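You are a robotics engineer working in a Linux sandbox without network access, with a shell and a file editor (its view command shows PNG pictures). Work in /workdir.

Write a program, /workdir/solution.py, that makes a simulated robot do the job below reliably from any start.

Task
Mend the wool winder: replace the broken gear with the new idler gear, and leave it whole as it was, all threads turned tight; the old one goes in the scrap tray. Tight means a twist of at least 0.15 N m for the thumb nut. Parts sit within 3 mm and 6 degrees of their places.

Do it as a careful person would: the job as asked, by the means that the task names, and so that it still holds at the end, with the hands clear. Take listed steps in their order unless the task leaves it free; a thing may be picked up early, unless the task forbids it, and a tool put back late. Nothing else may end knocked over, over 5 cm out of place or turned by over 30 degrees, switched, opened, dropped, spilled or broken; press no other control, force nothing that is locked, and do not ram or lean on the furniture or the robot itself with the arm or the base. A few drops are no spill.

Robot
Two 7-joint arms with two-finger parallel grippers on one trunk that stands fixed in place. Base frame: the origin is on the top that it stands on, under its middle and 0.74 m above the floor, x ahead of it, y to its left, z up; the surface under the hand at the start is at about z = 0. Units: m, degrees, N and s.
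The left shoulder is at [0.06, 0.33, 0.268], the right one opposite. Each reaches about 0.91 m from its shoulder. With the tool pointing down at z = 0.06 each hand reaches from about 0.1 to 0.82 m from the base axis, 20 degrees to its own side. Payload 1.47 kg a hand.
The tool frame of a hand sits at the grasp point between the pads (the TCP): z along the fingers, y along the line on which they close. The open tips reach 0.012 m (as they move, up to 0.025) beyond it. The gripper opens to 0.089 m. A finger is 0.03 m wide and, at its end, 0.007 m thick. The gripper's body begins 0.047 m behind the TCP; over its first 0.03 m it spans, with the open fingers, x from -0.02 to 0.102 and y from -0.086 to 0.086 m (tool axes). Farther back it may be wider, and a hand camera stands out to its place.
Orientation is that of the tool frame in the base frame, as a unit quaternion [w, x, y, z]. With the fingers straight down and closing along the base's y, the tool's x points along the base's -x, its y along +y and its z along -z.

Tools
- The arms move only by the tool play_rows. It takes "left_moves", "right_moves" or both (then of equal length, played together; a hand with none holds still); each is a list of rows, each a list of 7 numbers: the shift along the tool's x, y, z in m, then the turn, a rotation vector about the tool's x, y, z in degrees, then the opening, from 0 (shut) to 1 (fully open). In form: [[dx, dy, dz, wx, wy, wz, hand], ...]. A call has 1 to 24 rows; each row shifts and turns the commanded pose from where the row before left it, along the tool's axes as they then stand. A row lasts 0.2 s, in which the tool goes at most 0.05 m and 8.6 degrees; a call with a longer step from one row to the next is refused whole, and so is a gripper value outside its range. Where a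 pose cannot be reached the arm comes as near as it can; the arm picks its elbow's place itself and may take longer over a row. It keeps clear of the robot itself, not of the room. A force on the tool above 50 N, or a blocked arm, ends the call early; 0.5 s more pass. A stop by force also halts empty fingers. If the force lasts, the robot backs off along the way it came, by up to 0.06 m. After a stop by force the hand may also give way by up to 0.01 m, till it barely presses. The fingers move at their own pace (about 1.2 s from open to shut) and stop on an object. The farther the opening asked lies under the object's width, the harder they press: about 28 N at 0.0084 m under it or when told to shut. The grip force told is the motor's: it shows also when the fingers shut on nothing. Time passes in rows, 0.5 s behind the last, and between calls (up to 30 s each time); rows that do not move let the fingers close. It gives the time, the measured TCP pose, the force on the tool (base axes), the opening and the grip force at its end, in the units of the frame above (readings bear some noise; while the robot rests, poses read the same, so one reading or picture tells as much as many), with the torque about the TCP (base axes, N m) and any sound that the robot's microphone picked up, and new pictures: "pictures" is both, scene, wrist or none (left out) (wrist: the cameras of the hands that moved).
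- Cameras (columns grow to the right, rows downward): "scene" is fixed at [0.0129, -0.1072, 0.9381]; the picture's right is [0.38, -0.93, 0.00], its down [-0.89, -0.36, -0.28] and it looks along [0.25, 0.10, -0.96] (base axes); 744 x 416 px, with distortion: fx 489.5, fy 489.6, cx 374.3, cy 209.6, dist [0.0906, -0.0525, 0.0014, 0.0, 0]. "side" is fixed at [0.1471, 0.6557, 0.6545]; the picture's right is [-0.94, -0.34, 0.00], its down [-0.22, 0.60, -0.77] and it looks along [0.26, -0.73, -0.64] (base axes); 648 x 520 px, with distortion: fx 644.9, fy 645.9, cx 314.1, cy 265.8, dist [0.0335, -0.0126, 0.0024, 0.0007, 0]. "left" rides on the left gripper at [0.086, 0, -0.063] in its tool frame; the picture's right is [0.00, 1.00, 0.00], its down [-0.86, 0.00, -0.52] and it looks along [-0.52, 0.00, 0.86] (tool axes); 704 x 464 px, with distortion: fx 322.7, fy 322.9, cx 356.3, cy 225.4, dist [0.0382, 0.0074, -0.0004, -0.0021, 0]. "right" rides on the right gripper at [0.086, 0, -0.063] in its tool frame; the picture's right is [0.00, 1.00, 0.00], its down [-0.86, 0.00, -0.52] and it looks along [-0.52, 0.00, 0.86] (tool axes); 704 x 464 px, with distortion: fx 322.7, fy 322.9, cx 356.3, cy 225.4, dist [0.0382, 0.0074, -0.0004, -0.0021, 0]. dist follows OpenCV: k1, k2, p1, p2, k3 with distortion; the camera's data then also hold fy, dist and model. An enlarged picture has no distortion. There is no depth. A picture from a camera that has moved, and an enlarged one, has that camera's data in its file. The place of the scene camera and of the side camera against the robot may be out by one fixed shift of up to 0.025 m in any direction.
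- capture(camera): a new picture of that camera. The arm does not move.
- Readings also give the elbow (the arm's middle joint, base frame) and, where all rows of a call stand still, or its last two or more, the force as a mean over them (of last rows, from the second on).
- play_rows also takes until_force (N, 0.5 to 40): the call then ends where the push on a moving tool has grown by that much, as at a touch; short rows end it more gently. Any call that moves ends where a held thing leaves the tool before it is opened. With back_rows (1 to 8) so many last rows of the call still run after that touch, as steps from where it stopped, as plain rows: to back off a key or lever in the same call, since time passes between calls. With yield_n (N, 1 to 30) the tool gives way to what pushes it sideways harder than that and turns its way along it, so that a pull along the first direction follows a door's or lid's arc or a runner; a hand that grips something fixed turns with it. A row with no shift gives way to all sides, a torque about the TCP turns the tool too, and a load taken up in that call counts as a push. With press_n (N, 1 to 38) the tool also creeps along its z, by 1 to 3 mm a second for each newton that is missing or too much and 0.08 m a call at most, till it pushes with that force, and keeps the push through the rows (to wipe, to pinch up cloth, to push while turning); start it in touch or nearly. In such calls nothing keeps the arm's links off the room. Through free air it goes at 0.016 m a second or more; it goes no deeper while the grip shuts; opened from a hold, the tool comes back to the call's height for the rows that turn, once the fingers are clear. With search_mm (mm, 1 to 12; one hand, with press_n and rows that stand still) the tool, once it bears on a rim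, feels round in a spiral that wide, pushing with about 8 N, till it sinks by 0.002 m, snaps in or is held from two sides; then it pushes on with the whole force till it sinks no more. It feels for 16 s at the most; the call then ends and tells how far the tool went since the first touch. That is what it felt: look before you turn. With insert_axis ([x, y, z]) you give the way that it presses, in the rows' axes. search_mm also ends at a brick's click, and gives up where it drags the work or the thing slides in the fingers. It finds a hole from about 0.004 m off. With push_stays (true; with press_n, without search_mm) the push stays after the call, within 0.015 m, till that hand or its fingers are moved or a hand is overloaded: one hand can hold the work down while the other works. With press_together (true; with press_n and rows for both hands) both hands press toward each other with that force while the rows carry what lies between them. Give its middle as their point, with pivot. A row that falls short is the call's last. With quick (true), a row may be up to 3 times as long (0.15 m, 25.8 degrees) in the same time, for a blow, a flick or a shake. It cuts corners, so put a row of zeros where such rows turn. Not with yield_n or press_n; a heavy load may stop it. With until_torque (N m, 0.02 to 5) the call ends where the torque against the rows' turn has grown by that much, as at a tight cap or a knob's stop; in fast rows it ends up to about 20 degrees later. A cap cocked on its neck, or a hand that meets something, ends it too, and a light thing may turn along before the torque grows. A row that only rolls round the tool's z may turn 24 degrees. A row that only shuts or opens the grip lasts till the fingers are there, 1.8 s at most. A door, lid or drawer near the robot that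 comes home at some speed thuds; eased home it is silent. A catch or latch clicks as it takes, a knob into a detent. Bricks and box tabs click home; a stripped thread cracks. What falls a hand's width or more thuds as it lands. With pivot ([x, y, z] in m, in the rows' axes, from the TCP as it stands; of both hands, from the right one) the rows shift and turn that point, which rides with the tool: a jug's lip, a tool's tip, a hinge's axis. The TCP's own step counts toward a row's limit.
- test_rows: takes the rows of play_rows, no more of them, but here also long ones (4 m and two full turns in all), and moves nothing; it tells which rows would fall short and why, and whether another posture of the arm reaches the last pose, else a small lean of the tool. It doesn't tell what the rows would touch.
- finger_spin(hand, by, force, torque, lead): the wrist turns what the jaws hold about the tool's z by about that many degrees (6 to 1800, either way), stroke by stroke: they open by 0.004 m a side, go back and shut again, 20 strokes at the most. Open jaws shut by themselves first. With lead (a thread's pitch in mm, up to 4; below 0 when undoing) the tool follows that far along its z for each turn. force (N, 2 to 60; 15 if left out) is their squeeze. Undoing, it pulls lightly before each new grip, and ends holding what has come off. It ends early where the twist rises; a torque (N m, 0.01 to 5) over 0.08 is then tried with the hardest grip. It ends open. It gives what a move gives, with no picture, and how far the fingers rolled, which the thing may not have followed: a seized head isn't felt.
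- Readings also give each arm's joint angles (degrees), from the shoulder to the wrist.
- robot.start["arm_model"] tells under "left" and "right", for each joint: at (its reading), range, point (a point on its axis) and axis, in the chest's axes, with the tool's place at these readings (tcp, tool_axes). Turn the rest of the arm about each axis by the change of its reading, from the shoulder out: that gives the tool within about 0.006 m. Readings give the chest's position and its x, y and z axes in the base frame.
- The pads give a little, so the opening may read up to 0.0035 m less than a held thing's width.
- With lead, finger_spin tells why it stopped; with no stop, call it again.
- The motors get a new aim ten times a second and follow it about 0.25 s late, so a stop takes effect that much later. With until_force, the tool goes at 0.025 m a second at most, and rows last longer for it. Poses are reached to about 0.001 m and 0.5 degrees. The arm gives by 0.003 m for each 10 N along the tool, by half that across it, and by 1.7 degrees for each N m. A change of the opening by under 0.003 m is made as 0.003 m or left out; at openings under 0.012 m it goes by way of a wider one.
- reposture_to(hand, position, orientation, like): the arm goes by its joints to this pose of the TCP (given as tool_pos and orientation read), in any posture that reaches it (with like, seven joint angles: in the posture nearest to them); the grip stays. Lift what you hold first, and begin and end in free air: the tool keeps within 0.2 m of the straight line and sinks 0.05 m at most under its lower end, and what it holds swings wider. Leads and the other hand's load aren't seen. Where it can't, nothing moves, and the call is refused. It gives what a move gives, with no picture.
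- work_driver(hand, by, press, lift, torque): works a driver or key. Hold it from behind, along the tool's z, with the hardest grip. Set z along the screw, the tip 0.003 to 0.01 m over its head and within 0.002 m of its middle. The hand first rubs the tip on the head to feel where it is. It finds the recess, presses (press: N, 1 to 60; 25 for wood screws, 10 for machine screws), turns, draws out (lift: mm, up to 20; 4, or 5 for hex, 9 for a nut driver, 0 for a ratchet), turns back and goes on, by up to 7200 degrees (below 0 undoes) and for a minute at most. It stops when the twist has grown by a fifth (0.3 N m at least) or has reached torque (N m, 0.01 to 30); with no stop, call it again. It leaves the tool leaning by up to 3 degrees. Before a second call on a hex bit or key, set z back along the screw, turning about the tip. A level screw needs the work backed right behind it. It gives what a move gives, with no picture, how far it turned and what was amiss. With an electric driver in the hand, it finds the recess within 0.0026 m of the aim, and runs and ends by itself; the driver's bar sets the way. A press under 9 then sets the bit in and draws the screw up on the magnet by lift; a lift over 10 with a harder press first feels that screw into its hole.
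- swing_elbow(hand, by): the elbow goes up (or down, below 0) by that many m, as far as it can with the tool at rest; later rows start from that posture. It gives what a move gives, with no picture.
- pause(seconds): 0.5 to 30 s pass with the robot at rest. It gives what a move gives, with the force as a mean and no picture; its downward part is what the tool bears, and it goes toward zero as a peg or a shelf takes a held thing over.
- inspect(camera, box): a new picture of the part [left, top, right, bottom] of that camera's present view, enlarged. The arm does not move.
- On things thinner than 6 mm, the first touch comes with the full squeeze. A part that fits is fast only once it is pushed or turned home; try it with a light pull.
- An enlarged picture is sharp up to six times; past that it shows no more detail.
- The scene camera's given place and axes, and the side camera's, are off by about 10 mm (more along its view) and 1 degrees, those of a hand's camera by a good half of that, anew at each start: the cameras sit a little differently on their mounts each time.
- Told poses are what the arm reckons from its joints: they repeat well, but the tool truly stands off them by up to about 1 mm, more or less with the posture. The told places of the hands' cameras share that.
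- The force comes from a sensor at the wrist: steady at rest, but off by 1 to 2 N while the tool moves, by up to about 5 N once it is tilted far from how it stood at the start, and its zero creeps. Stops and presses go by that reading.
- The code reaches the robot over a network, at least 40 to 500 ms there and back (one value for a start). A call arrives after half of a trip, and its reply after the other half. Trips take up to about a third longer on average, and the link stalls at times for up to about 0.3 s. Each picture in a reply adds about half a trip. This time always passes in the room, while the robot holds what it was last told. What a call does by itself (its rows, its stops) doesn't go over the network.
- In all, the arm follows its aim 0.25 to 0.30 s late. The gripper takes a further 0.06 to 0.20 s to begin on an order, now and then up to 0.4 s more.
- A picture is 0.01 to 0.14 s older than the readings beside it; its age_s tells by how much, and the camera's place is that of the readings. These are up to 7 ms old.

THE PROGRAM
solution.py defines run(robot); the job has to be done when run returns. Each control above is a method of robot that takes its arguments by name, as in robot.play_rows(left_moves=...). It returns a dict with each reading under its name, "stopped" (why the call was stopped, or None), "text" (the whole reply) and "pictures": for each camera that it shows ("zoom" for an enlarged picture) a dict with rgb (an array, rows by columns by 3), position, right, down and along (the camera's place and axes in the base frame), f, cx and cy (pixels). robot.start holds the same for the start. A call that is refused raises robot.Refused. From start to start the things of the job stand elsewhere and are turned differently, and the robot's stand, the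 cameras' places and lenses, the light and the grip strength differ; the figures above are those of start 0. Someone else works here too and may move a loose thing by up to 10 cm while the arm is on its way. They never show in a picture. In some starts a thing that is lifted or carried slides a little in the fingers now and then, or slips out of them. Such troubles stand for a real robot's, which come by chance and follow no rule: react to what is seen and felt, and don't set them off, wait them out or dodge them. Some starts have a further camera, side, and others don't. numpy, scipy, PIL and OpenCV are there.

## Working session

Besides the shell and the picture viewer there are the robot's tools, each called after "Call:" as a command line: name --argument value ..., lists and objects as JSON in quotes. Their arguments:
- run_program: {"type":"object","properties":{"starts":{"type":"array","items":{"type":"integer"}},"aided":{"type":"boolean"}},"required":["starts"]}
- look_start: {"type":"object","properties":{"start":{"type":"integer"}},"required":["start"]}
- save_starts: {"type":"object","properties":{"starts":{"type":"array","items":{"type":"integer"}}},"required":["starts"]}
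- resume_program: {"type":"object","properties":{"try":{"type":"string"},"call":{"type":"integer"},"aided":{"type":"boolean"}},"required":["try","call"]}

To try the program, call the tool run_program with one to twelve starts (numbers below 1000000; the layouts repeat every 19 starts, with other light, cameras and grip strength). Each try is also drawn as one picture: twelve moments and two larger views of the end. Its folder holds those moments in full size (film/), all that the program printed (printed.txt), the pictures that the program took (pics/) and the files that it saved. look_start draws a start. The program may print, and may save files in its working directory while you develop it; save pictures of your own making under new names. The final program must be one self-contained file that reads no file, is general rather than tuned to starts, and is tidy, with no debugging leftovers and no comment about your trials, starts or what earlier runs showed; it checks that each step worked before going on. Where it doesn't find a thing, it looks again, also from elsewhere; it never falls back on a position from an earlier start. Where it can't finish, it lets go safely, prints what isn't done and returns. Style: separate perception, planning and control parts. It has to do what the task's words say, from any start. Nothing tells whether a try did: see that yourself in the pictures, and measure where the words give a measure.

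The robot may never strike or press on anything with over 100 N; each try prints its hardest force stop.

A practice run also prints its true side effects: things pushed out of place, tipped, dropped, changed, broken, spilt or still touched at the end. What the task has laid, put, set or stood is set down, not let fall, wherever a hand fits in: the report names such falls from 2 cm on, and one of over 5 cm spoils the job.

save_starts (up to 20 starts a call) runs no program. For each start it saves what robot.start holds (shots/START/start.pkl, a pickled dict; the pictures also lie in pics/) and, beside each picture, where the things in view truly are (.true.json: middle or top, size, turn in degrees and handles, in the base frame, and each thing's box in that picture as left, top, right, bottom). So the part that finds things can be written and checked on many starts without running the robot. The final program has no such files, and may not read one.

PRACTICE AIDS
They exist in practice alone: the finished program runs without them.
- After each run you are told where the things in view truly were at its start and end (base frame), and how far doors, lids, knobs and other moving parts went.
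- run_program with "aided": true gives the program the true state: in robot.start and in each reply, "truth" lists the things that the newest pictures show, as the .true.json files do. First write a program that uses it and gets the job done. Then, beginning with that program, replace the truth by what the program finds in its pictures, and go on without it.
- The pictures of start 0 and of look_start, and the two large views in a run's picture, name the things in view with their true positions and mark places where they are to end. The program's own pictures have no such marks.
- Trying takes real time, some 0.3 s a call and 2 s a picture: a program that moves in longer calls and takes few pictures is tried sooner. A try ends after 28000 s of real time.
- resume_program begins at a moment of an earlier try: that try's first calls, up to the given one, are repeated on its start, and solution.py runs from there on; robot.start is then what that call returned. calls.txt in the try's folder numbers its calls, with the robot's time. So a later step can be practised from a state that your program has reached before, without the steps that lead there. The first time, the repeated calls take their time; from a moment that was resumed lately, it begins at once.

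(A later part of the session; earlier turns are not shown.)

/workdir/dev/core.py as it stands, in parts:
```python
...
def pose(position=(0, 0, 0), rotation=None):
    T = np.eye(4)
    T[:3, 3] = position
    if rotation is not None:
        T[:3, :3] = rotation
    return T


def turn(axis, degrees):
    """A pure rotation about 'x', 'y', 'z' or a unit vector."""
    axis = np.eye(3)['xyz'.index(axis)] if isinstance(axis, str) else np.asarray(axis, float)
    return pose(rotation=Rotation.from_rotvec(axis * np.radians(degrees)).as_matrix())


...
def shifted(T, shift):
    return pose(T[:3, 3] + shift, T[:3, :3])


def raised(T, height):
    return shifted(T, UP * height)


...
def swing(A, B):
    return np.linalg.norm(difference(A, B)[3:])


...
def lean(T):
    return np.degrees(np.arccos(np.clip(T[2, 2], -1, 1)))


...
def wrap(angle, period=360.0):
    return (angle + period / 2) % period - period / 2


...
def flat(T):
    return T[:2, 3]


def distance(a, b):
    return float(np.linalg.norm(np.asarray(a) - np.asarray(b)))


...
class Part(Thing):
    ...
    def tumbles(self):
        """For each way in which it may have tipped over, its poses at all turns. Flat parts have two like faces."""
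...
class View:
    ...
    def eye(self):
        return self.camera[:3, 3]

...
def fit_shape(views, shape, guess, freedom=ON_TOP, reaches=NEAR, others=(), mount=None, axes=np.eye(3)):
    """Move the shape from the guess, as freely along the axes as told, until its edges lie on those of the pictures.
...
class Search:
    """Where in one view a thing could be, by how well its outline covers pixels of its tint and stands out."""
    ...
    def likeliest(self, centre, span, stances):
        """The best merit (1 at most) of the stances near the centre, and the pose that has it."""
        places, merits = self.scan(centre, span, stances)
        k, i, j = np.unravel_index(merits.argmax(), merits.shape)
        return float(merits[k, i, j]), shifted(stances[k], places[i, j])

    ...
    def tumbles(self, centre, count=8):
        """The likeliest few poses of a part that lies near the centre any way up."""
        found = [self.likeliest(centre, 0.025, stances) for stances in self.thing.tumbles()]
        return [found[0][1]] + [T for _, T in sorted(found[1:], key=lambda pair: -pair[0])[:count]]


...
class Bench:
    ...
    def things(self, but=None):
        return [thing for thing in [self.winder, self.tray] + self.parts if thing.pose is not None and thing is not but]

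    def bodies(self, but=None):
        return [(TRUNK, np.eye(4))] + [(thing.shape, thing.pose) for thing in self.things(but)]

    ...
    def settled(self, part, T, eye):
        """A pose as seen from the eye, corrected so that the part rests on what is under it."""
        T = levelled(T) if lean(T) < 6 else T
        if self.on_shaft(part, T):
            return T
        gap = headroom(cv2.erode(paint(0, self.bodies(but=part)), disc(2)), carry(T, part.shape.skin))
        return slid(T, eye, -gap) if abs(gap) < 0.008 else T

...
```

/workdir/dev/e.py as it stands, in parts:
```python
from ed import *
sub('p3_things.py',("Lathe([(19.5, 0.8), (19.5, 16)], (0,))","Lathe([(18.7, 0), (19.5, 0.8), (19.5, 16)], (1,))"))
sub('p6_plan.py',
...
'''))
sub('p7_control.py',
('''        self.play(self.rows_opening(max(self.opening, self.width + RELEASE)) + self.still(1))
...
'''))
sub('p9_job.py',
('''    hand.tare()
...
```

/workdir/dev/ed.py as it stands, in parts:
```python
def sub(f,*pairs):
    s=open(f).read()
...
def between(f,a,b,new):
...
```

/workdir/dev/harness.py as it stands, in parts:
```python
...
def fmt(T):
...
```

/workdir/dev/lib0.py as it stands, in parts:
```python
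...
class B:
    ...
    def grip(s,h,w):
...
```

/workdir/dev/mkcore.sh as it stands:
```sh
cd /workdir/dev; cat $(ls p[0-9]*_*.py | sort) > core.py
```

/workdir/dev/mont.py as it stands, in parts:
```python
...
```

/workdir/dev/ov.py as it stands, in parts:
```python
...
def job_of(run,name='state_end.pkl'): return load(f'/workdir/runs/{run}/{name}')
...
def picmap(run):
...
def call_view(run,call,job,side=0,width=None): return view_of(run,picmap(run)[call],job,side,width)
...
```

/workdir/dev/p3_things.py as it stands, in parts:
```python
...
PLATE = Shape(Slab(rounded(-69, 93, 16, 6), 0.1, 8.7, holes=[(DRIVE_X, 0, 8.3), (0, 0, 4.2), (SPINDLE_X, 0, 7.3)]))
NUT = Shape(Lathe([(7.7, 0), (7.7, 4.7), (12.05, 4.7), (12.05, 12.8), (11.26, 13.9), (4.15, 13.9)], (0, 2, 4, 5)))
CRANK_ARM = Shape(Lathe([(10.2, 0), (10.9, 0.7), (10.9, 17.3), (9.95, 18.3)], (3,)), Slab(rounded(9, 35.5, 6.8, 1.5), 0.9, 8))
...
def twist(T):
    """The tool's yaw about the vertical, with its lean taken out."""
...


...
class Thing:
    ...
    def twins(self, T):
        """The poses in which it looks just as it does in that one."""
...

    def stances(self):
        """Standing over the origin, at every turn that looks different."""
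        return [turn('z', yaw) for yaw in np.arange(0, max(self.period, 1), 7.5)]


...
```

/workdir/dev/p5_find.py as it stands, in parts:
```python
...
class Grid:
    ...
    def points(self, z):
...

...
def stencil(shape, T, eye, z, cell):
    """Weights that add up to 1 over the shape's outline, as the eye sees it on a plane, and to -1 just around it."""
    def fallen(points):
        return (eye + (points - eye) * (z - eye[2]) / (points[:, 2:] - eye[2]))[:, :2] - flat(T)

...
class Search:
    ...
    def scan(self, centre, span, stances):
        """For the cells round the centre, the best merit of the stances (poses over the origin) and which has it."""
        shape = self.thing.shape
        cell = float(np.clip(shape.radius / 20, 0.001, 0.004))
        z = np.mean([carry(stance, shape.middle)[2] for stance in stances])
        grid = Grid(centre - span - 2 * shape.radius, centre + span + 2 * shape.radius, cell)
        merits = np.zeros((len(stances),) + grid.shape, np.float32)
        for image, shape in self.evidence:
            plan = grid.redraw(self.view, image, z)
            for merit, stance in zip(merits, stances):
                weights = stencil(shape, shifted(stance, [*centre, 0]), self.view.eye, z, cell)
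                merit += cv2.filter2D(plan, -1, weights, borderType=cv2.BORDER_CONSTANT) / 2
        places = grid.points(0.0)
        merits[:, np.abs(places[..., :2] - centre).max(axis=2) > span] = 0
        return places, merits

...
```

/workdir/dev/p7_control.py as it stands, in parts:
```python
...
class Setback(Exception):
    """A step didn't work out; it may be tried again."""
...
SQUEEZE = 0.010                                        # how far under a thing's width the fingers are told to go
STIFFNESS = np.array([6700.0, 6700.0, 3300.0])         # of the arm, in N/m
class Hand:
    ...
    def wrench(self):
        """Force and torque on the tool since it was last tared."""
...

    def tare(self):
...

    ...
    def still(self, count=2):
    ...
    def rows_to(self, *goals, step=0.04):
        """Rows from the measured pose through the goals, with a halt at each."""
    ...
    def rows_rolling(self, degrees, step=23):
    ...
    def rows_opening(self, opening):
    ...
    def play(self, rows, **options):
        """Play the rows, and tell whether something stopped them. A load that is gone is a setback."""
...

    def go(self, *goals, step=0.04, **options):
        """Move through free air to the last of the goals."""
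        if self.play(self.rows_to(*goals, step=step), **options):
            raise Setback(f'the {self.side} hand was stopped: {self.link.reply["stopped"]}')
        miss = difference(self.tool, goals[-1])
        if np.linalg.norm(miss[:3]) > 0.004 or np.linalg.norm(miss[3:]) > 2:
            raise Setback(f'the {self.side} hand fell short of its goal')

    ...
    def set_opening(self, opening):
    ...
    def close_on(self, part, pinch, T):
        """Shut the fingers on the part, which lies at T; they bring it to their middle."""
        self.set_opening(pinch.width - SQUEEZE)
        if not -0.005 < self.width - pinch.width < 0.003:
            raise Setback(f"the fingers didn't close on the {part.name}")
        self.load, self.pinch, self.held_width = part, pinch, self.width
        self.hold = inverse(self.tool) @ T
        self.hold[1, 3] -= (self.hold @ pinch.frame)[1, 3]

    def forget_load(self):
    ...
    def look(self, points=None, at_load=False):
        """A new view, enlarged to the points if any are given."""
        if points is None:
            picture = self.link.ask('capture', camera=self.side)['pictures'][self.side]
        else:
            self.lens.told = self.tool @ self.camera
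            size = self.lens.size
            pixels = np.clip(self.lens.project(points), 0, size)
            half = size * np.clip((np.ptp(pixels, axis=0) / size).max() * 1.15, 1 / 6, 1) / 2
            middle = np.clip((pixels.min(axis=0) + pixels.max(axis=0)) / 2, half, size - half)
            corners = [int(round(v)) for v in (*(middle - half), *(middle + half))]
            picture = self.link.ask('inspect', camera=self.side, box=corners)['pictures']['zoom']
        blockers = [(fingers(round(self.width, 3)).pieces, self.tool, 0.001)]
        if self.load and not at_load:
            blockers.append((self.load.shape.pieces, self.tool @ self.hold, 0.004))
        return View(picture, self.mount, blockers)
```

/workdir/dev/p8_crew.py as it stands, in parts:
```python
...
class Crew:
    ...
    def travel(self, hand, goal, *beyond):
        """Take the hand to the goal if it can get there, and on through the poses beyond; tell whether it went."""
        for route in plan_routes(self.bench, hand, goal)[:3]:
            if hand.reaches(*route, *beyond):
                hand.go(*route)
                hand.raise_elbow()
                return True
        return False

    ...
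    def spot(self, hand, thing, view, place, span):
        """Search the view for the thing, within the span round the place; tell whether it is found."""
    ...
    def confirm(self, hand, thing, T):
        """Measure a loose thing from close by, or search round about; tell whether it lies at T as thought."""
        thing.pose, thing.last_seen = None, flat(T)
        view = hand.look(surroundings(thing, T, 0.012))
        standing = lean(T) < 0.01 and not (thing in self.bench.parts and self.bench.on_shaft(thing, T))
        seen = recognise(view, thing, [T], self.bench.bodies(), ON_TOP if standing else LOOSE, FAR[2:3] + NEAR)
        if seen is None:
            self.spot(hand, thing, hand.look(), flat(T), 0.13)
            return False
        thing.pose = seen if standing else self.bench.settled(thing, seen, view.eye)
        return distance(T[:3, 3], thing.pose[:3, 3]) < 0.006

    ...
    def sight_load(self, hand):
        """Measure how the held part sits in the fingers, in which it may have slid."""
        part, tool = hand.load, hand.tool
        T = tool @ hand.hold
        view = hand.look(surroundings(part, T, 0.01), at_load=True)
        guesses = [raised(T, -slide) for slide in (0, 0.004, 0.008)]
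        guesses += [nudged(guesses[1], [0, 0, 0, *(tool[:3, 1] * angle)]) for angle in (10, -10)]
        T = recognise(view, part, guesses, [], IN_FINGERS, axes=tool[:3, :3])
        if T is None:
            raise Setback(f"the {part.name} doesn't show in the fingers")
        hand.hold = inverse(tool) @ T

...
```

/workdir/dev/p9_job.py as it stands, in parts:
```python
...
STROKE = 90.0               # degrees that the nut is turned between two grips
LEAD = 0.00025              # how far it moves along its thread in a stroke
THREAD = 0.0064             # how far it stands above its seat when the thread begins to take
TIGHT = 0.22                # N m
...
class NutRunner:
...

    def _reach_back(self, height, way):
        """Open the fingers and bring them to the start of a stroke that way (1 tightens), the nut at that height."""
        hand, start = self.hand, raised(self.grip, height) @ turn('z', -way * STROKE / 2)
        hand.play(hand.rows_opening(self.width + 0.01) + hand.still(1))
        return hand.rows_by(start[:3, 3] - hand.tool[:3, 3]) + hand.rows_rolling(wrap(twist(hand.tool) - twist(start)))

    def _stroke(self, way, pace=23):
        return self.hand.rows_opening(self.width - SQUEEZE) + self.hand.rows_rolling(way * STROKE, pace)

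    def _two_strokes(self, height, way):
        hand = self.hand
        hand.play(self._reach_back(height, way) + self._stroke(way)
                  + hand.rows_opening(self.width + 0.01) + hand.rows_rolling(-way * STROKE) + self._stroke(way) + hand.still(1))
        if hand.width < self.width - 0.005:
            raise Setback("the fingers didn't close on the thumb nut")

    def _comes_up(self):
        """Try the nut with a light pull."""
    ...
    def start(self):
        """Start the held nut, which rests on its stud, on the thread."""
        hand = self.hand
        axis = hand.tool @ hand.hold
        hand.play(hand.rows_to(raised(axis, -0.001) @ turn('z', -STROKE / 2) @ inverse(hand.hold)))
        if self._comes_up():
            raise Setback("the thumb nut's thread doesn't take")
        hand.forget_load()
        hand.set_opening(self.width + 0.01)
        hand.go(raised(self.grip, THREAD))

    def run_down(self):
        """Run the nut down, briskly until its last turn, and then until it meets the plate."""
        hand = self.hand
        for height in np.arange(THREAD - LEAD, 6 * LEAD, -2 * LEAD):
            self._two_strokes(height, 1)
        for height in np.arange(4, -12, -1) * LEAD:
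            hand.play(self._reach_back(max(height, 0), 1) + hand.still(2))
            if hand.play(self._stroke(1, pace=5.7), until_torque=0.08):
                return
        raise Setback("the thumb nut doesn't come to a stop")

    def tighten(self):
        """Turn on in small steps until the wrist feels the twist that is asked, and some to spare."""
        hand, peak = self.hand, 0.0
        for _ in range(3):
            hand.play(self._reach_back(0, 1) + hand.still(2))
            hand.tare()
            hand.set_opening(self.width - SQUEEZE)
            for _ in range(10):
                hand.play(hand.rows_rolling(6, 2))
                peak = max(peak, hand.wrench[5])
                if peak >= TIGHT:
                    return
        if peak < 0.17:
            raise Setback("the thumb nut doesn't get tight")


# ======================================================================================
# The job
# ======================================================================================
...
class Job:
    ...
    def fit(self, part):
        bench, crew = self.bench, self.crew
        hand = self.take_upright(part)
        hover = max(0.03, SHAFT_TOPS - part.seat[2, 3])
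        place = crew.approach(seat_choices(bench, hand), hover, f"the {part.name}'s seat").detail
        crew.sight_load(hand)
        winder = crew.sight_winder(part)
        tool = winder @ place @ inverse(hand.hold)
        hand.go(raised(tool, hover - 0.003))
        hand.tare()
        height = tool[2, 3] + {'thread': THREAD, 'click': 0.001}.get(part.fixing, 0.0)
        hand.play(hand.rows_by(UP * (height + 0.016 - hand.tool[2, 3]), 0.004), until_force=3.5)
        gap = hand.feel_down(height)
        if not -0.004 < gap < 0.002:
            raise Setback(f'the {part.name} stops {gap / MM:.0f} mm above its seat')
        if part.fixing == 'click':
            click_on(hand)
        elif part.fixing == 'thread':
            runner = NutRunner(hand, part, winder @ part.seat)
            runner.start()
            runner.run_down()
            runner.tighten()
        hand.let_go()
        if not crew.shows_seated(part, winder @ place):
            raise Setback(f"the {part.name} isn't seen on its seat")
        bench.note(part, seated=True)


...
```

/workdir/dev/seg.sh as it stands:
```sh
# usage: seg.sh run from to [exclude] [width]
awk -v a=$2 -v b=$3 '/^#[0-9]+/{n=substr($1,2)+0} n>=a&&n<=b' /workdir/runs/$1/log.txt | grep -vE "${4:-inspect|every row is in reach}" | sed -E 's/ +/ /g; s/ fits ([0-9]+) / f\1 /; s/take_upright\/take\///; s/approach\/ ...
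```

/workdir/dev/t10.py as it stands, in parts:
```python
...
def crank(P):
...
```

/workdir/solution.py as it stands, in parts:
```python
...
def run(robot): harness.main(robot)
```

```bash
cd /workdir; sh dev/seg.sh 032_start8 50 100 "inspect|every row" 230; echo; sh dev/seg.sh 032_start11 384 392
```

```text
 fit winder (316.50 46.64 0.42 | 0 0.1 89.8) score 0.87 n 832 mount 
#51 90s lay_aside/take/take_off/come_down/go r (316.30 94.60 85.00 | 0.0 -0.2 -90.2) F [-0.2 -0.1 0.2] Tz 0.000 w 38.0/0 j3 18 j7 -25
#52 92s lay_aside/take/take_off/close_on/set_opening r (316.30 94.70 85.20 | 0.0 -0.2 -90.2) F [-0.5 0. 0.4] Tz 0.000 w 22.1/25 j3 18 j7 -26
#53 94s lay_aside/take/take_off/lift r (316.80 94.90 105.00 | 0.0 -0.2 -90.2) F [-0.1 0. -0.3] Tz -0.010 w 22.1/26 j3 18 j7 -26 heard: pop
 rank 574 of 960 ('r (188.11 -75.81 26.86 | 0 -0.1 -135.2) pen -1.8 str 0.0', '') 0.3s
#55 98s lay_aside/set_down/go r (188.10 -75.90 86.10 | -0.2 0.1 -134.9) F [0. 0.2 0.7] Tz -0.010 w 12.0/0 j3 21 j7 8 stopped in row 8 (right hand): the held thing left the tool; the commanded pose is now the measured one
PRINT Setback: the crank slipped out of the fingers.
#56 say capture scene 
#57 say capture right 
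 TRUTH [('idler gear', [0.068, 0.189, 0.006], 30.0, 0), ('bridge plate', [0.315, 0.059, 0.036], -90.0, 0), ('thumb nut', [0.315, 0.047, 0.048], -90.0, 0), ('crank', [0.138, -0.035, 0.01], 68.0, 90), ('winding cone', [0.149, 0.018,
#58 102s back_off/let_go/lift r (188.10 -76.10 146.30 | -0.2 0.1 -134.9) F [-0.3 0. -0.1] Tz -0.010 w 12.0/0 j3 19 j7 8
 rank 42 of 54 ('r (206.50 -74.94 362.49 | 0.0 22.0 -176.7) pen 0.0 str 0.1', '') 0.0s
#60 107s lay_aside/take/locate/find/overlook/go r (206.80 -75.00 362.00 | -0.1 22.1 -176.7) F [0.1 0.1 0. ] Tz -0.010 w 88.9/0 j3 29 j7 46
#61 109s lay_aside/take/locate/find/overlook/raise_elbow r (206.80 -75.00 362.40 | -0.1 22.1 -176.7) F [ 0. 0. -0.1] Tz 0.000 w 88.9/0 j3 6 j7 70 OOR
#62 lay_aside/take/locate/find/overlook/look capture right 
 cand crank [(154, -27, -105), (145, -52, 68), (143, -52, 68)] 1.0s
 rec crank NO (153.37 -25.99 -7.35 | 7.4 0.6 -111.0) d [-1.2 0.8 -7.35 -2.17 -7.08 1.47] score 0.40 n 286 tint 0.68 f35 1.3s mid [146.14 -37.95 11.59] T[138. -35. 10.] yaw 68.0 tilt 90
 rec crank NO (153.86 -26.19 -4.88 | 6.5 1.2 -111.2) d [-0.2 1.09 -4.88 -1.29 -6.47 1.27] score 0.45 n 286 tint 0.68 f33 1.3s mid [146.79 -38.41 13.95] T[138. -35. 10.] yaw 68.0 tilt 90
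 rec crank NO (153.94 -26.15 -3.35 | 4.6 1.5 -110.7) d [-0.11 1.12 -3.35 -0.34 -4.86 1.78] score 0.44 n 284 tint 0.67 f33 1.4s mid [147.53 -38.74 15.49] T[138. -35. 10.] yaw 68.0 tilt 90
 rank 42 of 54 ('r (190.94 -57.53 362.49 | 0.0 22.0 -96.7) pen 0.0 str 0.5', '') 0.0s
#67 130s lay_aside/take/locate/find/overlook/go r (190.80 -57.40 362.00 | -0.2 22.2 -96.8) F [-0.4 -0.3 -0.1] Tz -0.030 w 88.9/0 j3 -22 j7 -0
#68 131s lay_aside/take/locate/find/overlook/raise_elbow r (190.80 -57.30 361.90 | -0.1 22.1 -96.8) F [-0.1 -0.1 0.3] Tz -0.010 w 88.9/0 j3 -6 j7 -21 OOR
#69 lay_aside/take/locate/find/overlook/look capture right 
 cand crank [(154, -26, -105), (145, -52, 68), (436, -56, 90)] 1.0s
 rec crank NO (154.94 -27.19 -2.57 | -0.1 -2.9 -110.8) d [ 1.9 -1.93 -2.57 -2.76 1. -5.76] score 0.42 n 220 tint 0.68 f35 1.4s mid [150.52 -38.94 17.35] T[138. -35. 10.] yaw 68.0 tilt 90
 rec crank NO (157.25 -25.52 22.85 | 0.6 -3.5 -111.8) d [ 3.19 0.22 22.85 -3.53 0.53 -6.8 ] score 0.40 n 233 tint 0.56 f33 1.4s mid [152.47 -36.9 42.9 ] T[138. -35. 10.] yaw 68.0 tilt 90
 rank 39 of 54 ('r (122.25 -116.13 362.49 | 0.0 22.0 -10.8) pen 0.0 str 1.1', '') 0.0s
#73 147s lay_aside/take/locate/find/overlook/go r (122.50 -116.70 362.80 | -0.3 21.8 -11.0) F [-0.3 -0.1 0.4] Tz -0.030 w 88.9/0 j3 -27 j7 -87
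#74 149s lay_aside/take/locate/find/overlook/raise_elbow r (122.30 -116.40 362.80 | -0.3 21.8 -11.0) F [-0.5 0. 0.2] Tz -0.010 w 88.9/0 j3 -3 j7 -113 OOR
#75 lay_aside/take/locate/find/overlook/look capture right 
 cand crank [(156, -27, -112), (145, -52, 68), (188, -329, -112)] 1.0s
 rec crank OK (158.13 -23.82 -10.04 | 6.1 3.3 -108.5) d [ 2.94 2.4 -10.04 0.96 -6.92 3.8 ] score 0.49 n 230 tint 0.63 f31 1.2s mid [151.52 -37.04 8.28] T[138. -35. 10.] yaw 68.0 tilt 90
 rank 0 of 72 0.0s
PRINT Setback: no hand can get at the crank.
 rank 38 of 54 ('r (175.97 -20.42 362.49 | 0.0 22.0 -167.8) pen 0.0 str 0.0', '') 0.0s
#78 162s lay_aside/take/locate/find/overlook/go r (176.00 -20.60 362.70 | -0.2 21.8 -167.8) F [-0.3 -0.2 -0.3] Tz 0.000 w 88.9/0 j3 43 j7 20
#79 163s lay_aside/take/locate/find/overlook/raise_elbow r (175.70 -20.50 362.40 | -0.2 21.7 -167.8) F [-0.1 -0.3 0. ] Tz 0.020 w 88.9/0 j3 32 j7 47
#80 lay_aside/take/locate/find/overlook/look capture right 
 cand crank [(154, -26, -105), (144, -52, 68), (30, 146, 98)] 1.0s
 rec crank NO (155.15 -26.70 15.22 | -3.2 -3.5 -110.5) d [ 3.18 -0.96 15.22 -2.35 4.11 -5.62] score 0.43 n 230 tint 0.64 f35 1.4s mid [151.82 -38.65 35.23] T[138. -35. 10.] yaw 68.0 tilt 90
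 rec crank NO (153.73 -27.07 7.60 | -2.9 -2.0 -109.5) d [ 0.74 -0.85 7.6 -1.01 3.4 -4.53] score 0.44 n 226 tint 0.65 f35 1.4s mid [150.37 -39.55 27.28] T[138. -35. 10.] yaw 68.0 tilt 90
 rec crank NO (65.97 148.44 56.09 | 104.8 61.5 -106.7) d [ 44.23 -22.67 56.09 51.18 -98.22 -82.47] score 0.10 n 108 tint 0.00 f13 0.2s mid [ 47.54 151.75 41.83] T[138. -35. 10.] yaw 68.0 tilt 90
 rank 38 of 54 ('r (157.88 -5.66 362.49 | 0.0 22.0 -87.8) pen 0.0 str 0.0', '') 0.0s
#85 183s lay_aside/take/locate/find/overlook/go r (158.30 -5.20 362.80 | 0.3 22.0 -87.6) F [0.1 0.2 0. ] Tz 0.000 w 88.9/0 j3 1 j7 -28
#86 lay_aside/take/locate/find/overlook/look capture right 
 cand crank [(154, -26, -105), (145, -51, 68), (-59, -120, 7)] 1.0s
 rec crank NO (155.11 -28.04 -3.11 | 2.3 -1.7 -107.0) d [ 1.61 -0.76 -3.11 -2.28 -1.78 -2. ] score 0.34 n 217 tint 0.61 f33 1.2s mid [150.56 -40.21 16.52] T[138. -35. 10.] yaw 68.0 tilt 90
 rec crank NO (153.11 -20.58 29.13 | 0.4 -0.4 -93.4) d [ 0.12 5.64 29.13 -0.46 -0.33 4.08] score 0.33 n 226 tint 0.47 f35 1.4s mid [152.19 -33.96 48.48] T[138. -35. 10.] yaw 68.0 tilt 90
 rec crank NO (-16.88 -93.73 42.26 | -153.0 15.2 -176.9) d [ 41.32 24.57 42.26 -9.83 161.23 -39.51] score 0.04 n 95 tint 0.00 f9 0.1s mid [ -24.98 -102.92 22.15] T[138. -35. 10.] yaw 68.0 tilt 90
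 rank 46 of 54 ('r (233.09 6.62 362.49 | 0.0 22.0 -19.9) pen 0.0 str 0.2', '') 0.0s
#91 202s lay_aside/take/locate/find/overlook/go r (233.10 6.90 362.20 | -0.1 22.2 -20.0) F [-0.3 0.1 0. ] Tz 0.000 w 88.9/0 j3 -30 j7 -104
#92 lay_aside/take/locate/find/overlook/look capture right 
 cand crank [(154, -27, -105), (145, -51, 68), (437, -59, 90)] 1.0s
 rec crank NO (156.77 -24.16 26.07 | 2.5 -6.1 -112.2) d [ 3.46 0.79 26.07 -6.58 -0.44 -7.03] score 0.41 n 232 tint 0.54 f35 1.5s mid [151.67 -34.42 46.64] T[138. -35. 10.] yaw 68.0 tilt 90
 rec crank NO (157.38 -23.60 26.84 | 3.1 -4.3 -112.9) d [ 4.58 1.82 26.84 -5.05 -1.49 -7.82] score 0.40 n 225 tint 0.55 f37 1.5s mid [151.73 -34.32 47.02] T[138. -35. 10.] yaw 68.0 tilt 90
 rank 39 of 54 ('r (244.04 -103.68 347.33 | 0.0 8.0 -170.8) pen 1.4 str 0.0', '') 0.0s
#96 221s lay_aside/take/locate/find/overlook/go r (243.40 -104.30 347.30 | 0.3 8.0 -170.9) F [ 0. 0.2 -0.2] Tz 0.000 w 88.9/0 j3 12 j7 37
#97 lay_aside/take/locate/find/overlook/look capture right 
 cand crank [(155, -26, -105), (144, -52, 68)] 1.0s
 rec crank NO (159.08 -28.86 13.81 | 2.0 -2.9 -109.8) d [ 5.29 -2.07 13.81 -3.44 -0.78 2.79] score 0.42 n 291 tint 0.72 f31 1.4s mid [154.21 -40.45 33.71] T[138. -35. 10.] yaw 68.0 tilt 90
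 rec crank NO (158.16 -28.16 11.45 | 2.3 2.4 -111.3) d [ 4.88 -0.89 11.45 1.42 -3.01 1.16] score 0.43 n 290 tint 0.74 f31 1.4s mid [152.24 -41.26 30.09] T[138. -35. 10.] yaw 68.0 tilt 90
 rank 37 of 54 ('r (151.39 10.85 356.11 | 0 36.0 -81.0) pen 1.4 str 0.0', '') 0.0s

#384 760s fit/tighten r (366.10 95.30 68.10 | -2.1 -2.0 -81.5) F [ -9.3 -10.5 5.2] Tz 0.080 w 23.2/23 j3 28 j7 -33
#385 761s fit/tighten r (365.90 95.30 68.00 | -1.9 -2.1 -87.4) F [ -9.2 -10.1 5.1] Tz 0.070 w 23.2/23 j3 26 j7 -28
#386 763s fit/tighten r (365.50 95.40 68.00 | -1.6 -2.3 -93.2) F [-8.7 -9.9 4.7] Tz 0.080 w 23.2/22 j3 26 j7 -22
#387 764s fit/tighten r (365.30 95.60 67.90 | -1.3 -2.5 -99.4) F [-9.3 -9.2 4.7] Tz 0.070 w 23.2/22 j3 24 j7 -16
#388 765s fit/tighten r (365.20 95.70 67.80 | -1.1 -2.8 -105.3) F [-7.7 -8.8 2.1] Tz 0.050 w 23.2/23 j3 23 j7 -11
PRINT Setback: the thumb nut doesn't get tight.
#389 766s back_off/let_go r (365.20 95.80 67.80 | -1.1 -2.8 -105.3) F [ 4.6 1.6 -0.7] Tz 0.030 w 32.5/0 j3 23 j7 -11
#390 768s back_off/let_go/lift r (372.30 100.00 82.70 | -0.8 -1.6 -106.1) F [4.1 1.5 0.7] Tz 0.030 w 32.5/0 j3 24 j7 -11 TOUCH
PRINT Setback: the right hand is caught.
#391 771s back_off/let_go/lift r (372.40 100.20 142.00 | -0.6 -1.7 -106.1) F [ 4.4 1.5 -1. ] Tz 0.030 w 32.5/0 j3 25 j7 -13
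 rank 48 of 54 ('r (370.53 112.59 362.61 | 0.0 22.0 -105.8) pen 0.0 str 0.0', '') 0.0s
```

```bash
cd /workdir/dev; cat > t16.py <<'EOF'
from ov import *
m=picmap('032_start8'); print([ (c,m[c]) for c in m if 55<c<76])
import subprocess
fs=[glob.glob(f'/workdir/runs/032_start8/pics/{m[c]:03d}_*.png')[0] for c in (62,63,70,76)]
subprocess.run(['python3','mont.py','m.png','2','520']+fs)
EOF
python3 t16.py
```

```text
[(56, 71), (57, 72), (62, 78), (63, 79), (64, 80), (65, 82), (69, 87), (70, 88), (71, 90), (75, 95)]
```

View /workdir/dev/m.png

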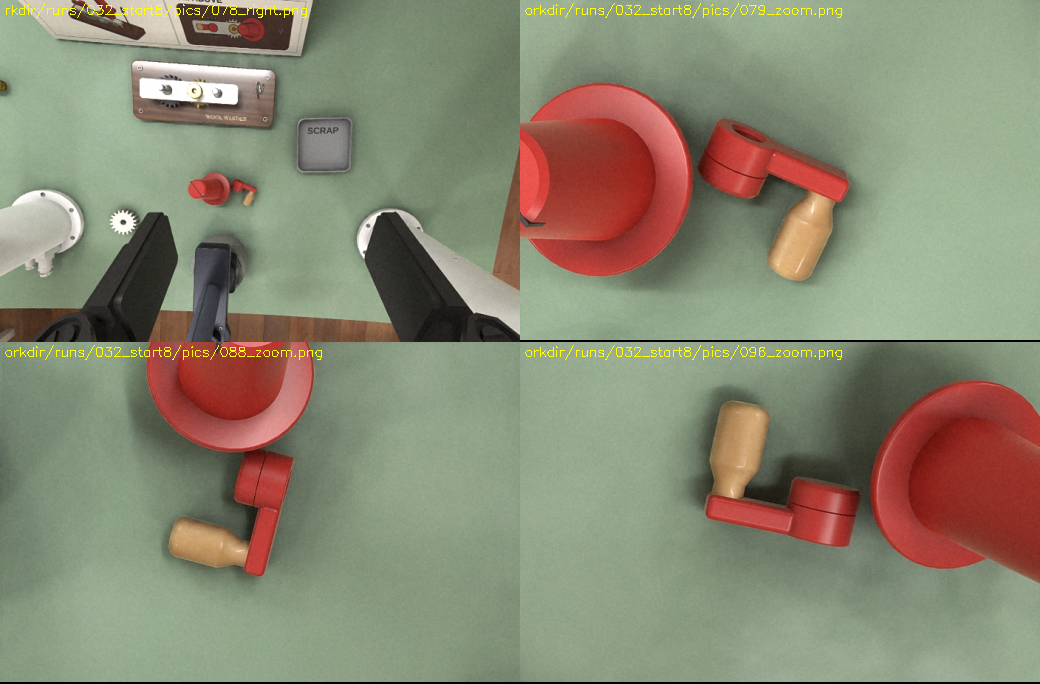

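```bash
cd /workdir/dev; cat > t16.py <<'EOF'
from ov import *
import time
run='032_start8'; job=job_of(run); b=job.bench; crank=b.parts[1]
for c in (63,70,76):
    v=call_view(run,c,job,0,0.0888)
    S=Search(v,crank,b.things(but=crank)); centre=np.array([.15,-.04])
    found=[S.likeliest(centre,0.025,st) for st in crank.tumbles()]
    found.sort(key=lambda p:-p[0])
    print('call',c)
    for m,T in found[:14]:
        f=fit_shape([v],crank.shape,T,LOOSE,FAR[3:]+NEAR[3:],b.bodies(but=crank))
        print('  %.2f'%m,fmt(T),'lean %.0f'%lean(T),'->',fmt(f.pose),'%.2f'%f.score)
EOF
python3 t16.py
```

```text
call 63
  0.78 (186.05 -25.17 22.06 | 72.8 28.9 -113.5) lean 75 -> (185.23 -27.21 21.51 | 66.8 36.1 -117.7) 0.20
  0.75 (179.60 -22.73 10.26 | 72.8 -28.9 -96.5) lean 75 -> (179.55 -21.05 7.52 | 76.7 -31.7 -93.3) 0.13
  0.72 (181.76 -19.90 10.35 | 75.0 0.0 -105.0) lean 75 -> (180.27 -18.76 3.41 | 76.9 3.1 -103.3) 0.18
  0.70 (185.85 -25.12 13.65 | 101.5 -29.5 -110.7) lean 100 -> (184.03 -24.74 3.84 | 106.5 -21.3 -114.7) 0.14
  0.68 (186.56 -30.52 13.96 | 100.0 0.0 -120.0) lean 100 -> (183.84 -29.71 4.31 | 102.1 5.0 -119.3) 0.17
  0.67 (179.45 -19.49 9.07 | 49.6 7.6 -111.5) lean 50 -> (177.67 -19.98 9.33 | 42.4 -1.2 -108.5) 0.20
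  0.66 (173.63 -26.27 7.83 | 45.9 -22.5 -99.6) lean 50 -> (173.57 -29.48 17.24 | 39.0 -28.2 -93.4) 0.25
  0.63 (186.32 -22.53 23.13 | 37.5 35.9 -127.5) lean 50 -> (187.64 -22.71 29.13 | 43.2 39.5 -124.1) 0.17
  0.63 (182.72 -20.43 19.63 | 126.4 -14.7 -115.6) lean 125 -> (183.59 -18.98 21.56 | 127.4 -18.3 -115.3) 0.22
  0.63 (175.15 -18.81 6.39 | 23.9 7.5 -121.4) lean 25 -> (172.41 -17.43 -7.64 | 26.2 4.0 -118.8) 0.20
  0.62 (184.63 -33.04 28.66 | 101.5 29.5 -114.3) lean 100 -> (183.96 -36.74 28.74 | 99.3 35.5 -117.2) 0.23
  0.62 (142.26 -39.21 7.89 | -22.2 -46.0 -90.5) lean 50 -> (145.41 -39.34 13.83 | -22.8 -45.1 -92.6) 0.38
  0.62 (186.01 -39.50 32.20 | 61.8 56.8 -129.1) lean 75 -> (184.68 -40.74 32.46 | 66.3 54.8 -132.1) 0.27
  0.61 (146.73 -22.80 4.26 | -15.3 -20.0 -96.3) lean 25 -> (149.42 -24.30 9.94 | -15.5 -20.7 -95.5) 0.35
call 70
  0.70 (184.52 -23.64 22.06 | 72.8 28.9 -113.5) lean 75 -> (185.17 -23.15 24.25 | 86.8 21.2 -109.2) 0.18
  0.70 (184.31 -22.05 13.65 | 101.5 -29.5 -110.7) lean 100 -> (185.17 -23.02 9.07 | 99.7 -30.8 -111.9) 0.17
  0.69 (183.65 -18.46 13.96 | 100.0 0.0 -105.0) lean 100 -> (183.14 -17.75 17.02 | 104.4 2.3 -104.0) 0.15
  0.68 (182.28 -29.50 10.26 | 72.8 -28.9 -111.5) lean 75 -> (183.36 -27.37 7.96 | 87.0 -28.1 -110.5) 0.16
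  0.67 (181.76 -18.36 10.35 | 75.0 0.0 -105.0) lean 75 -> (181.19 -20.07 -0.32 | 72.2 16.8 -107.9) 0.20
  0.64 (183.09 -33.04 28.66 | 101.5 29.5 -114.3) lean 100 -> (182.93 -32.95 21.15 | 105.3 31.7 -109.5) 0.21
  0.62 (182.72 -18.89 19.63 | 126.4 -14.7 -115.6) lean 125 -> (179.92 -17.74 17.80 | 132.6 -11.8 -113.6) 0.24
  0.62 (183.86 -34.73 13.65 | 109.4 -58.5 -121.7) lean 100 -> (182.35 -33.57 14.93 | 100.7 -59.3 -111.5) 0.18
  0.60 (179.45 -16.42 9.07 | 49.6 7.6 -111.5) lean 50 -> (177.93 -17.28 -2.14 | 50.6 3.9 -110.5) 0.21
  0.59 (172.09 -23.20 7.83 | 45.9 -22.5 -99.6) lean 50 -> (173.51 -24.19 5.24 | 47.2 -20.5 -103.9) 0.26
  0.57 (186.95 -21.74 18.74 | 140.0 -41.5 -128.3) lean 125 -> (186.67 -21.22 15.54 | 144.4 -39.5 -130.6) 0.15
  0.57 (183.46 -24.47 32.20 | 61.8 56.8 -114.1) lean 75 -> (182.55 -24.28 30.27 | 66.6 56.4 -110.8) 0.17
  0.56 (154.16 -25.10 0.00 | 0.0 0.0 -105.0) lean 0 -> (155.38 -27.81 4.42 | 0.4 -6.0 -111.6) 0.42
  0.56 (176.78 -25.23 34.82 | 126.4 14.7 -109.4) lean 125 -> (175.83 -26.73 35.58 | 129.2 16.6 -112.5) 0.32
call 76
  0.71 (182.78 -25.12 13.65 | 101.5 -29.5 -110.7) lean 100 -> (186.47 -24.87 1.78 | 98.2 -20.6 -112.9) 0.22
  0.69 (172.25 -35.21 39.47 | 109.4 58.5 -88.3) lean 100 -> (171.77 -34.33 47.19 | 102.0 66.2 -83.3) 0.16
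  0.69 (186.56 -30.52 13.96 | 100.0 0.0 -120.0) lean 100 -> (184.58 -28.18 13.63 | 100.9 -4.7 -116.4) 0.15
  0.67 (178.97 -22.97 28.66 | 101.5 29.5 -99.3) lean 100 -> (178.42 -24.09 34.06 | 102.5 33.8 -98.3) 0.15
  0.66 (181.76 -18.36 10.35 | 75.0 0.0 -105.0) lean 75 -> (181.63 -17.55 8.29 | 70.2 3.5 -103.9) 0.18
  0.65 (179.65 -20.43 19.63 | 126.4 -14.7 -115.6) lean 125 -> (178.73 -20.26 17.52 | 128.9 -9.2 -116.4) 0.27
  0.64 (173.71 -26.76 34.82 | 126.4 14.7 -109.4) lean 125 -> (172.88 -27.39 35.12 | 131.0 14.9 -112.5) 0.30
  0.63 (177.92 -17.96 9.07 | 49.6 7.6 -111.5) lean 50 -> (178.41 -17.24 7.03 | 53.8 8.3 -107.0) 0.19
  0.63 (182.99 -23.64 22.06 | 72.8 28.9 -113.5) lean 75 -> (180.61 -23.79 31.36 | 81.6 16.6 -108.7) 0.17
  0.60 (180.39 -27.53 32.20 | 61.8 56.8 -114.1) lean 75 -> (180.80 -29.73 32.79 | 59.3 53.1 -120.3) 0.12
  0.57 (183.88 -23.28 18.74 | 140.0 -41.5 -128.3) lean 125 -> (184.75 -22.48 18.93 | 142.1 -39.6 -129.9) 0.14
  0.57 (161.38 -27.44 4.26 | 15.3 -20.0 -113.7) lean 25 -> (156.91 -28.08 4.32 | 10.6 -24.8 -115.6) 0.42
  0.57 (167.62 -12.22 6.39 | 23.9 7.5 -106.4) lean 25 -> (172.44 -10.61 -9.38 | 23.9 11.2 -113.4) 0.30
  0.57 (167.88 -3.58 13.74 | 180.0 -80.0 -120.0) lean 100 -> (164.39 1.54 15.49 | 164.6 -74.3 -100.1) 0.31
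```

```bash
cd /workdir/dev; cat ed.py; python3 - <<'EOF'
from ed import *
sub('p5_find.py',"(points[:, 2:] - eye[2]))[:, :2] - flat(T)","(points[:, 2:] - eye[2]))[:, :2]")
sub('p5_find.py',"weights = stencil(shape, shifted(stance, [*centre, 0]), self.view.eye, z, cell)","weights = stencil(shape, stance, self.view.eye - [*centre, 0], z, cell)")
EOF
sh mkcore.sh; sed -i 's/found\[:14\]/found[:6]/' t16.py; python3 t16.py; sed -n '/^class Shape/,/^def hidden/p' p2_solids.py
```

```text
def sub(f,*pairs):
    s=open(f).read()
    for a,b in pairs:
        assert s.count(a)==1,(f,a,s.count(a)); s=s.replace(a,b)
    open(f,'w').write(s)
def between(f,a,b,new):
    s=open(f).read(); i=s.index(a); j=s.index(b,i) if b else len(s); open(f,'w').write(s[:i]+new+s[j:])
call 63
  0.78 (186.05 -25.17 22.06 | 72.8 28.9 -113.5) lean 75 -> (185.23 -27.21 21.51 | 66.8 36.1 -117.7) 0.20
  0.75 (179.60 -22.73 10.26 | 72.8 -28.9 -96.5) lean 75 -> (179.55 -21.05 7.52 | 76.7 -31.7 -93.3) 0.13
  0.72 (181.76 -19.90 10.35 | 75.0 0.0 -105.0) lean 75 -> (180.27 -18.76 3.41 | 76.9 3.1 -103.3) 0.18
  0.70 (185.85 -25.12 13.65 | 101.5 -29.5 -110.7) lean 100 -> (184.03 -24.74 3.84 | 106.5 -21.3 -114.7) 0.14
  0.68 (186.56 -30.52 13.96 | 100.0 0.0 -120.0) lean 100 -> (183.84 -29.71 4.31 | 102.1 5.0 -119.3) 0.17
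  0.67 (179.45 -19.49 9.07 | 49.6 7.6 -111.5) lean 50 -> (177.67 -19.98 9.33 | 42.4 -1.2 -108.5) 0.20
call 70
  0.70 (184.52 -23.64 22.06 | 72.8 28.9 -113.5) lean 75 -> (185.17 -23.15 24.25 | 86.8 21.2 -109.2) 0.18
  0.70 (184.31 -22.05 13.65 | 101.5 -29.5 -110.7) lean 100 -> (185.17 -23.02 9.07 | 99.7 -30.8 -111.9) 0.17
  0.69 (183.65 -18.46 13.96 | 100.0 0.0 -105.0) lean 100 -> (183.14 -17.75 17.02 | 104.4 2.3 -104.0) 0.15
  0.68 (182.28 -29.50 10.26 | 72.8 -28.9 -111.5) lean 75 -> (183.36 -27.37 7.96 | 87.0 -28.1 -110.5) 0.16
  0.67 (181.76 -18.36 10.35 | 75.0 0.0 -105.0) lean 75 -> (181.19 -20.07 -0.32 | 72.2 16.8 -107.9) 0.20
  0.64 (183.09 -33.04 28.66 | 101.5 29.5 -114.3) lean 100 -> (182.93 -32.95 21.15 | 105.3 31.7 -109.5) 0.21
call 76
  0.71 (182.78 -25.12 13.65 | 101.5 -29.5 -110.7) lean 100 -> (186.47 -24.87 1.78 | 98.2 -20.6 -112.9) 0.22
  0.69 (172.25 -35.21 39.47 | 109.4 58.5 -88.3) lean 100 -> (171.77 -34.33 47.19 | 102.0 66.2 -83.3) 0.16
  0.69 (186.56 -30.52 13.96 | 100.0 0.0 -120.0) lean 100 -> (184.58 -28.18 13.63 | 100.9 -4.7 -116.4) 0.15
  0.67 (178.97 -22.97 28.66 | 101.5 29.5 -99.3) lean 100 -> (178.42 -24.09 34.06 | 102.5 33.8 -98.3) 0.15
  0.66 (181.76 -18.36 10.35 | 75.0 0.0 -105.0) lean 75 -> (181.63 -17.55 8.29 | 70.2 3.5 -103.9) 0.18
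  0.65 (179.65 -20.43 19.63 | 126.4 -14.7 -115.6) lean 125 -> (178.73 -20.26 17.52 | 128.9 -9.2 -116.4) 0.27
class Shape:
    """A rigid thing made of solids, in its own frame."""

    def __init__(self, *solids):
        self.solids = solids
        self.pieces = [piece for solid in solids for piece in solid.pieces]
        self.corners = np.vstack([piece.corners for piece in self.pieces])
        self.middle = (self.corners.min(axis=0) + self.corners.max(axis=0)) / 2
        self.radius = np.linalg.norm(self.corners - self.middle, axis=1).max()

    @cached_property
    def skin(self):
        return np.vstack([piece.skin for piece in self.pieces])

    def bottom(self, T):
        """The height of its lowest point at that pose."""
        return (self.corners @ T[2, :3]).min() + T[2, 3]

    def grounded(self, T):
        """The pose, turned as T is, in which it touches the level 0 with its middle over the origin."""
        return shifted(T, [*-carry(T, self.middle)[:2], -self.bottom(T)])

    def edges(self, eye):
        """Its rims and outlines as seen from the eye, each as points and their directions."""
        return [edge for solid in self.solids for edge in solid.edges(eye)]


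def hidden(points, eye, bodies):Traceback (most recent call last):
  File "<stdin>", line 2, in <module>
  File "/workdir/dev/ed.py", line 3, in sub
    for a,b in pairs:
        ^^^
ValueError: too many values to unpack (expected 2)
```

```bash
cd /workdir/dev; python3 - <<'EOF'
from ed import *
sub('p5_find.py',("(points[:, 2:] - eye[2]))[:, :2] - flat(T)","(points[:, 2:] - eye[2]))[:, :2]"),
 ("weights = stencil(shape, shifted(stance, [*centre, 0]), self.view.eye, z, cell)","weights = stencil(shape, stance, self.view.eye - [*centre, 0], z, cell)"))
sub('p3_things.py',("(12.05, 4.7), (12.05, 12.8), (11.26, 13.9)","(12.25, 4.7), (12.25, 12.8), (11.4, 13.9)"))
sub('p7_control.py',("self.tool, 0.001)]","self.tool, 0.0 if at_load else 0.001)]"),
 ("self.set_opening(pinch.width - SQUEEZE)","self.set_opening(pinch.width - 2 * SQUEEZE)"),
 ("def go(self, *goals, step=0.04, **options):","def go(self, *goals, step=0.04, leeway=0.004, **options):"),
 ("np.linalg.norm(miss[:3]) > 0.004 or np.linalg.norm(miss[3:]) > 2:","np.linalg.norm(miss[:3]) > leeway or np.linalg.norm(miss[3:]) > 3:"))
sub('p8_crew.py',("                hand.go(*route)\n","                hand.go(*route, leeway=0.009)\n"),
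 ("""            self.spot(hand, thing, hand.look(), flat(T), 0.13)
            return False
        thing.pose = seen if standing else self.bench.settled(thing, seen, view.eye)
        return distance(T[:3, 3], thing.pose[:3, 3]) < 0.006""",
"""            self.spot(hand, thing, hand.look(), flat(T), 0.13)
        else:
            thing.pose = seen if standing else self.bench.settled(thing, seen, view.eye)
        return thing.pose is not None and thing.lies_at(T)"""),
 ("for slide in (0, 0.004, 0.008)]","for slide in np.arange(0, 0.017, 0.004)]"))
sub('p3_things.py',("    def stances(self):",'''    def lies_at(self, T):
        return distance(T[:3, 3], self.pose[:3, 3]) < 0.006 and min(swing(T, twin) for twin in self.twins(self.pose)) < 15

    def stances(self):'''))
between('p9_job.py','    def _reach_back(','    def _stroke(','''    def _reach_back(self, height, way):
        """Open the fingers and turn back for a stroke that way (1 tightens); gives the rows to the nut at that height."""
        hand, start = self.hand, raised(self.grip, height) @ turn('z', -way * STROKE / 2)
        back = wrap(twist(hand.tool) - twist(start))
        hand.play(hand.rows_opening(self.width + 0.01) + hand.rows_rolling(back) + hand.still(1))
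        return hand.rows_to(start)

''')
sub('p9_job.py',("""            raise Setback("the fingers didn't close on the thumb nut")
""","""            raise Setback("the fingers didn't close on the thumb nut")
        self.grip[:2, 3] += (hand.wrench[:3] / STIFFNESS)[:2]
"""),("""        hand.forget_load()
        hand.set_opening(self.width + 0.01)
        hand.go(raised(self.grip, THREAD))
""","""        hand.forget_load()
"""),("            runner.tighten()\n",""),("if not -0.004 < gap < 0.002:","if not -0.004 < gap < (0.004 if part.fixing == 'thread' else 0.002):"))
between('p9_job.py','    def run_down(','# =====','''    def run_down(self):
        """Run the nut down, briskly until its last turn, then with care until it meets the plate, and tighten it."""
        hand = self.hand
        for height in np.arange(THREAD - LEAD, 6 * LEAD, -2 * LEAD):
            self._two_strokes(height, 1)
        for height in np.arange(4, -12, -1) * LEAD:
            hand.play(self._reach_back(max(height, 0), 1))
            if hand.play(self._stroke(1, pace=5.7), until_torque=0.08) and self._tighten():
                return
        raise Setback("the thumb nut doesn't get tight")

    def _tighten(self):
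        """Turn on in small steps until the wrist feels the twist that is asked and some to spare; tell whether it does."""
        hand, peak = self.hand, 0.0
        for _ in range(3):
            hand.play(self._reach_back(0, 1))
            hand.tare()
            hand.set_opening(self.width - SQUEEZE)
            for _ in range(10):
                hand.play(hand.rows_rolling(6, 2))
                peak = max(peak, hand.wrench[5])
                if peak >= TIGHT:
                    return True
            if peak < 0.08:
                break
        return peak > 0.18


''')
EOF
sh mkcore.sh; python3 t16.py; cd ..; for s in 5 6 10 17 4 14 16 2; do grep -E "fit/tighten " runs/032_start$s/log.txt | tail -4 | grep -oE "Tz [-0-9.]+" | tr '\n' ' '; echo; done; grep -E "^=== step (1|2|3|8) " runs/032_start{7,8,9,11}/log.txt
```

```text
call 63
  0.77 (163.04 -31.31 22.06 | 72.8 28.9 -113.5) lean 75 -> (161.47 -29.59 12.60 | 78.6 12.3 -113.4) 0.61
  0.73 (161.18 -28.87 10.26 | 72.8 -28.9 -96.5) lean 75 -> (154.79 -26.26 -11.88 | 70.9 -8.3 -104.9) 0.56
  0.73 (160.28 -27.57 10.35 | 75.0 0.0 -105.0) lean 75 -> (159.01 -28.31 3.86 | 75.5 9.3 -112.4) 0.55
  0.69 (162.83 -29.72 13.65 | 101.5 -29.5 -110.7) lean 100 -> (161.76 -29.68 8.61 | 99.5 -5.9 -112.5) 0.59
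  0.68 (160.63 -27.66 13.96 | 100.0 0.0 -105.0) lean 100 -> (162.17 -29.89 11.56 | 89.2 6.3 -111.8) 0.83
  0.67 (161.04 -27.16 9.07 | 49.6 7.6 -111.5) lean 50 -> (158.00 -28.61 -4.67 | 52.7 -2.7 -111.5) 0.56
call 70
  0.70 (163.04 -29.78 22.06 | 72.8 28.9 -113.5) lean 75 -> (161.29 -29.64 2.36 | 86.2 6.0 -111.5) 0.78
  0.70 (162.83 -28.19 13.65 | 101.5 -29.5 -110.7) lean 100 -> (161.70 -29.55 -1.03 | 90.7 -13.0 -110.5) 0.73
  0.69 (160.63 -26.13 13.96 | 100.0 0.0 -105.0) lean 100 -> (162.55 -29.44 9.98 | 89.5 6.0 -111.5) 0.75
  0.68 (160.80 -31.03 10.26 | 72.8 -28.9 -111.5) lean 75 -> (161.03 -29.74 -3.80 | 80.6 -11.5 -110.2) 0.64
  0.67 (160.28 -26.03 10.35 | 75.0 0.0 -105.0) lean 75 -> (161.26 -29.62 1.81 | 86.2 5.2 -111.4) 0.78
  0.64 (161.61 -34.57 28.66 | 101.5 29.5 -114.3) lean 100 -> (161.93 -34.29 27.55 | 87.0 35.1 -113.2) 0.62
call 76
  0.71 (161.30 -31.25 13.65 | 101.5 -29.5 -110.7) lean 100 -> (163.35 -32.05 -0.43 | 96.0 -22.2 -115.4) 0.72
  0.69 (162.16 -26.13 13.96 | 100.0 0.0 -105.0) lean 100 -> (162.94 -29.57 13.49 | 95.3 5.0 -112.6) 0.80
  0.68 (153.84 -38.28 39.47 | 109.4 58.5 -88.3) lean 100 -> (154.79 -40.48 43.94 | 102.0 52.4 -103.1) 0.66
  0.67 (160.08 -34.57 28.66 | 101.5 29.5 -114.3) lean 100 -> (161.62 -30.65 20.70 | 96.1 19.5 -111.0) 0.69
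  0.66 (159.70 -28.10 19.63 | 126.4 -14.7 -115.6) lean 125 -> (159.75 -29.10 19.90 | 126.5 4.2 -115.0) 0.49
  0.66 (160.28 -26.03 10.35 | 75.0 0.0 -105.0) lean 75 -> (163.05 -28.54 9.45 | 90.2 7.9 -111.8) 0.83
Tz 0.070 Tz 0.140 Tz 0.100 Tz 0.220 
Tz -0.010 Tz 0.130 Tz 0.140 Tz 0.250 
Tz 0.100 Tz 0.100 Tz 0.130 Tz 0.290 
Tz 0.070 Tz 0.140 Tz 0.180 Tz 0.280 
Tz 0.090 Tz 0.160 Tz 0.210 Tz 0.250 
Tz 0.180 Tz 0.070 Tz 0.110 Tz 0.230 
Tz 0.110 Tz 0.130 Tz 0.200 Tz 0.280 
Tz 0.090 Tz 0.120 Tz 0.170 Tz 0.230 
runs/032_start7/log.txt:=== step 1 take off the cone call 31 real 101 cpu 5
runs/032_start7/log.txt:=== step 2 take off the crank call 46 real 160 cpu 6
runs/032_start7/log.txt:=== step 3 take off the thumb nut call 60 real 211 cpu 7
runs/032_start7/log.txt:=== step 8 fit the thumb nut call 194 real 783 cpu 10
runs/032_start8/log.txt:=== step 1 take off the cone call 31 real 97 cpu 5
runs/032_start8/log.txt:=== step 2 take off the crank call 47 real 159 cpu 6
runs/032_start9/log.txt:=== step 1 take off the cone call 31 real 103 cpu 5
runs/032_start9/log.txt:=== step 2 take off the crank call 47 real 166 cpu 6
runs/032_start9/log.txt:=== step 3 take off the thumb nut call 61 real 220 cpu 7
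runs/032_start9/log.txt:=== step 8 fit the thumb nut call 193 real 820 cpu 11
runs/032_start11/log.txt:=== step 1 take off the cone call 31 real 83 cpu 5
runs/032_start11/log.txt:=== step 2 take off the crank call 45 real 132 cpu 6
runs/032_start11/log.txt:=== step 3 take off the thumb nut call 60 real 186 cpu 7
runs/032_start11/log.txt:=== step 8 fit the thumb nut call 194 real 732 cpu 11
```

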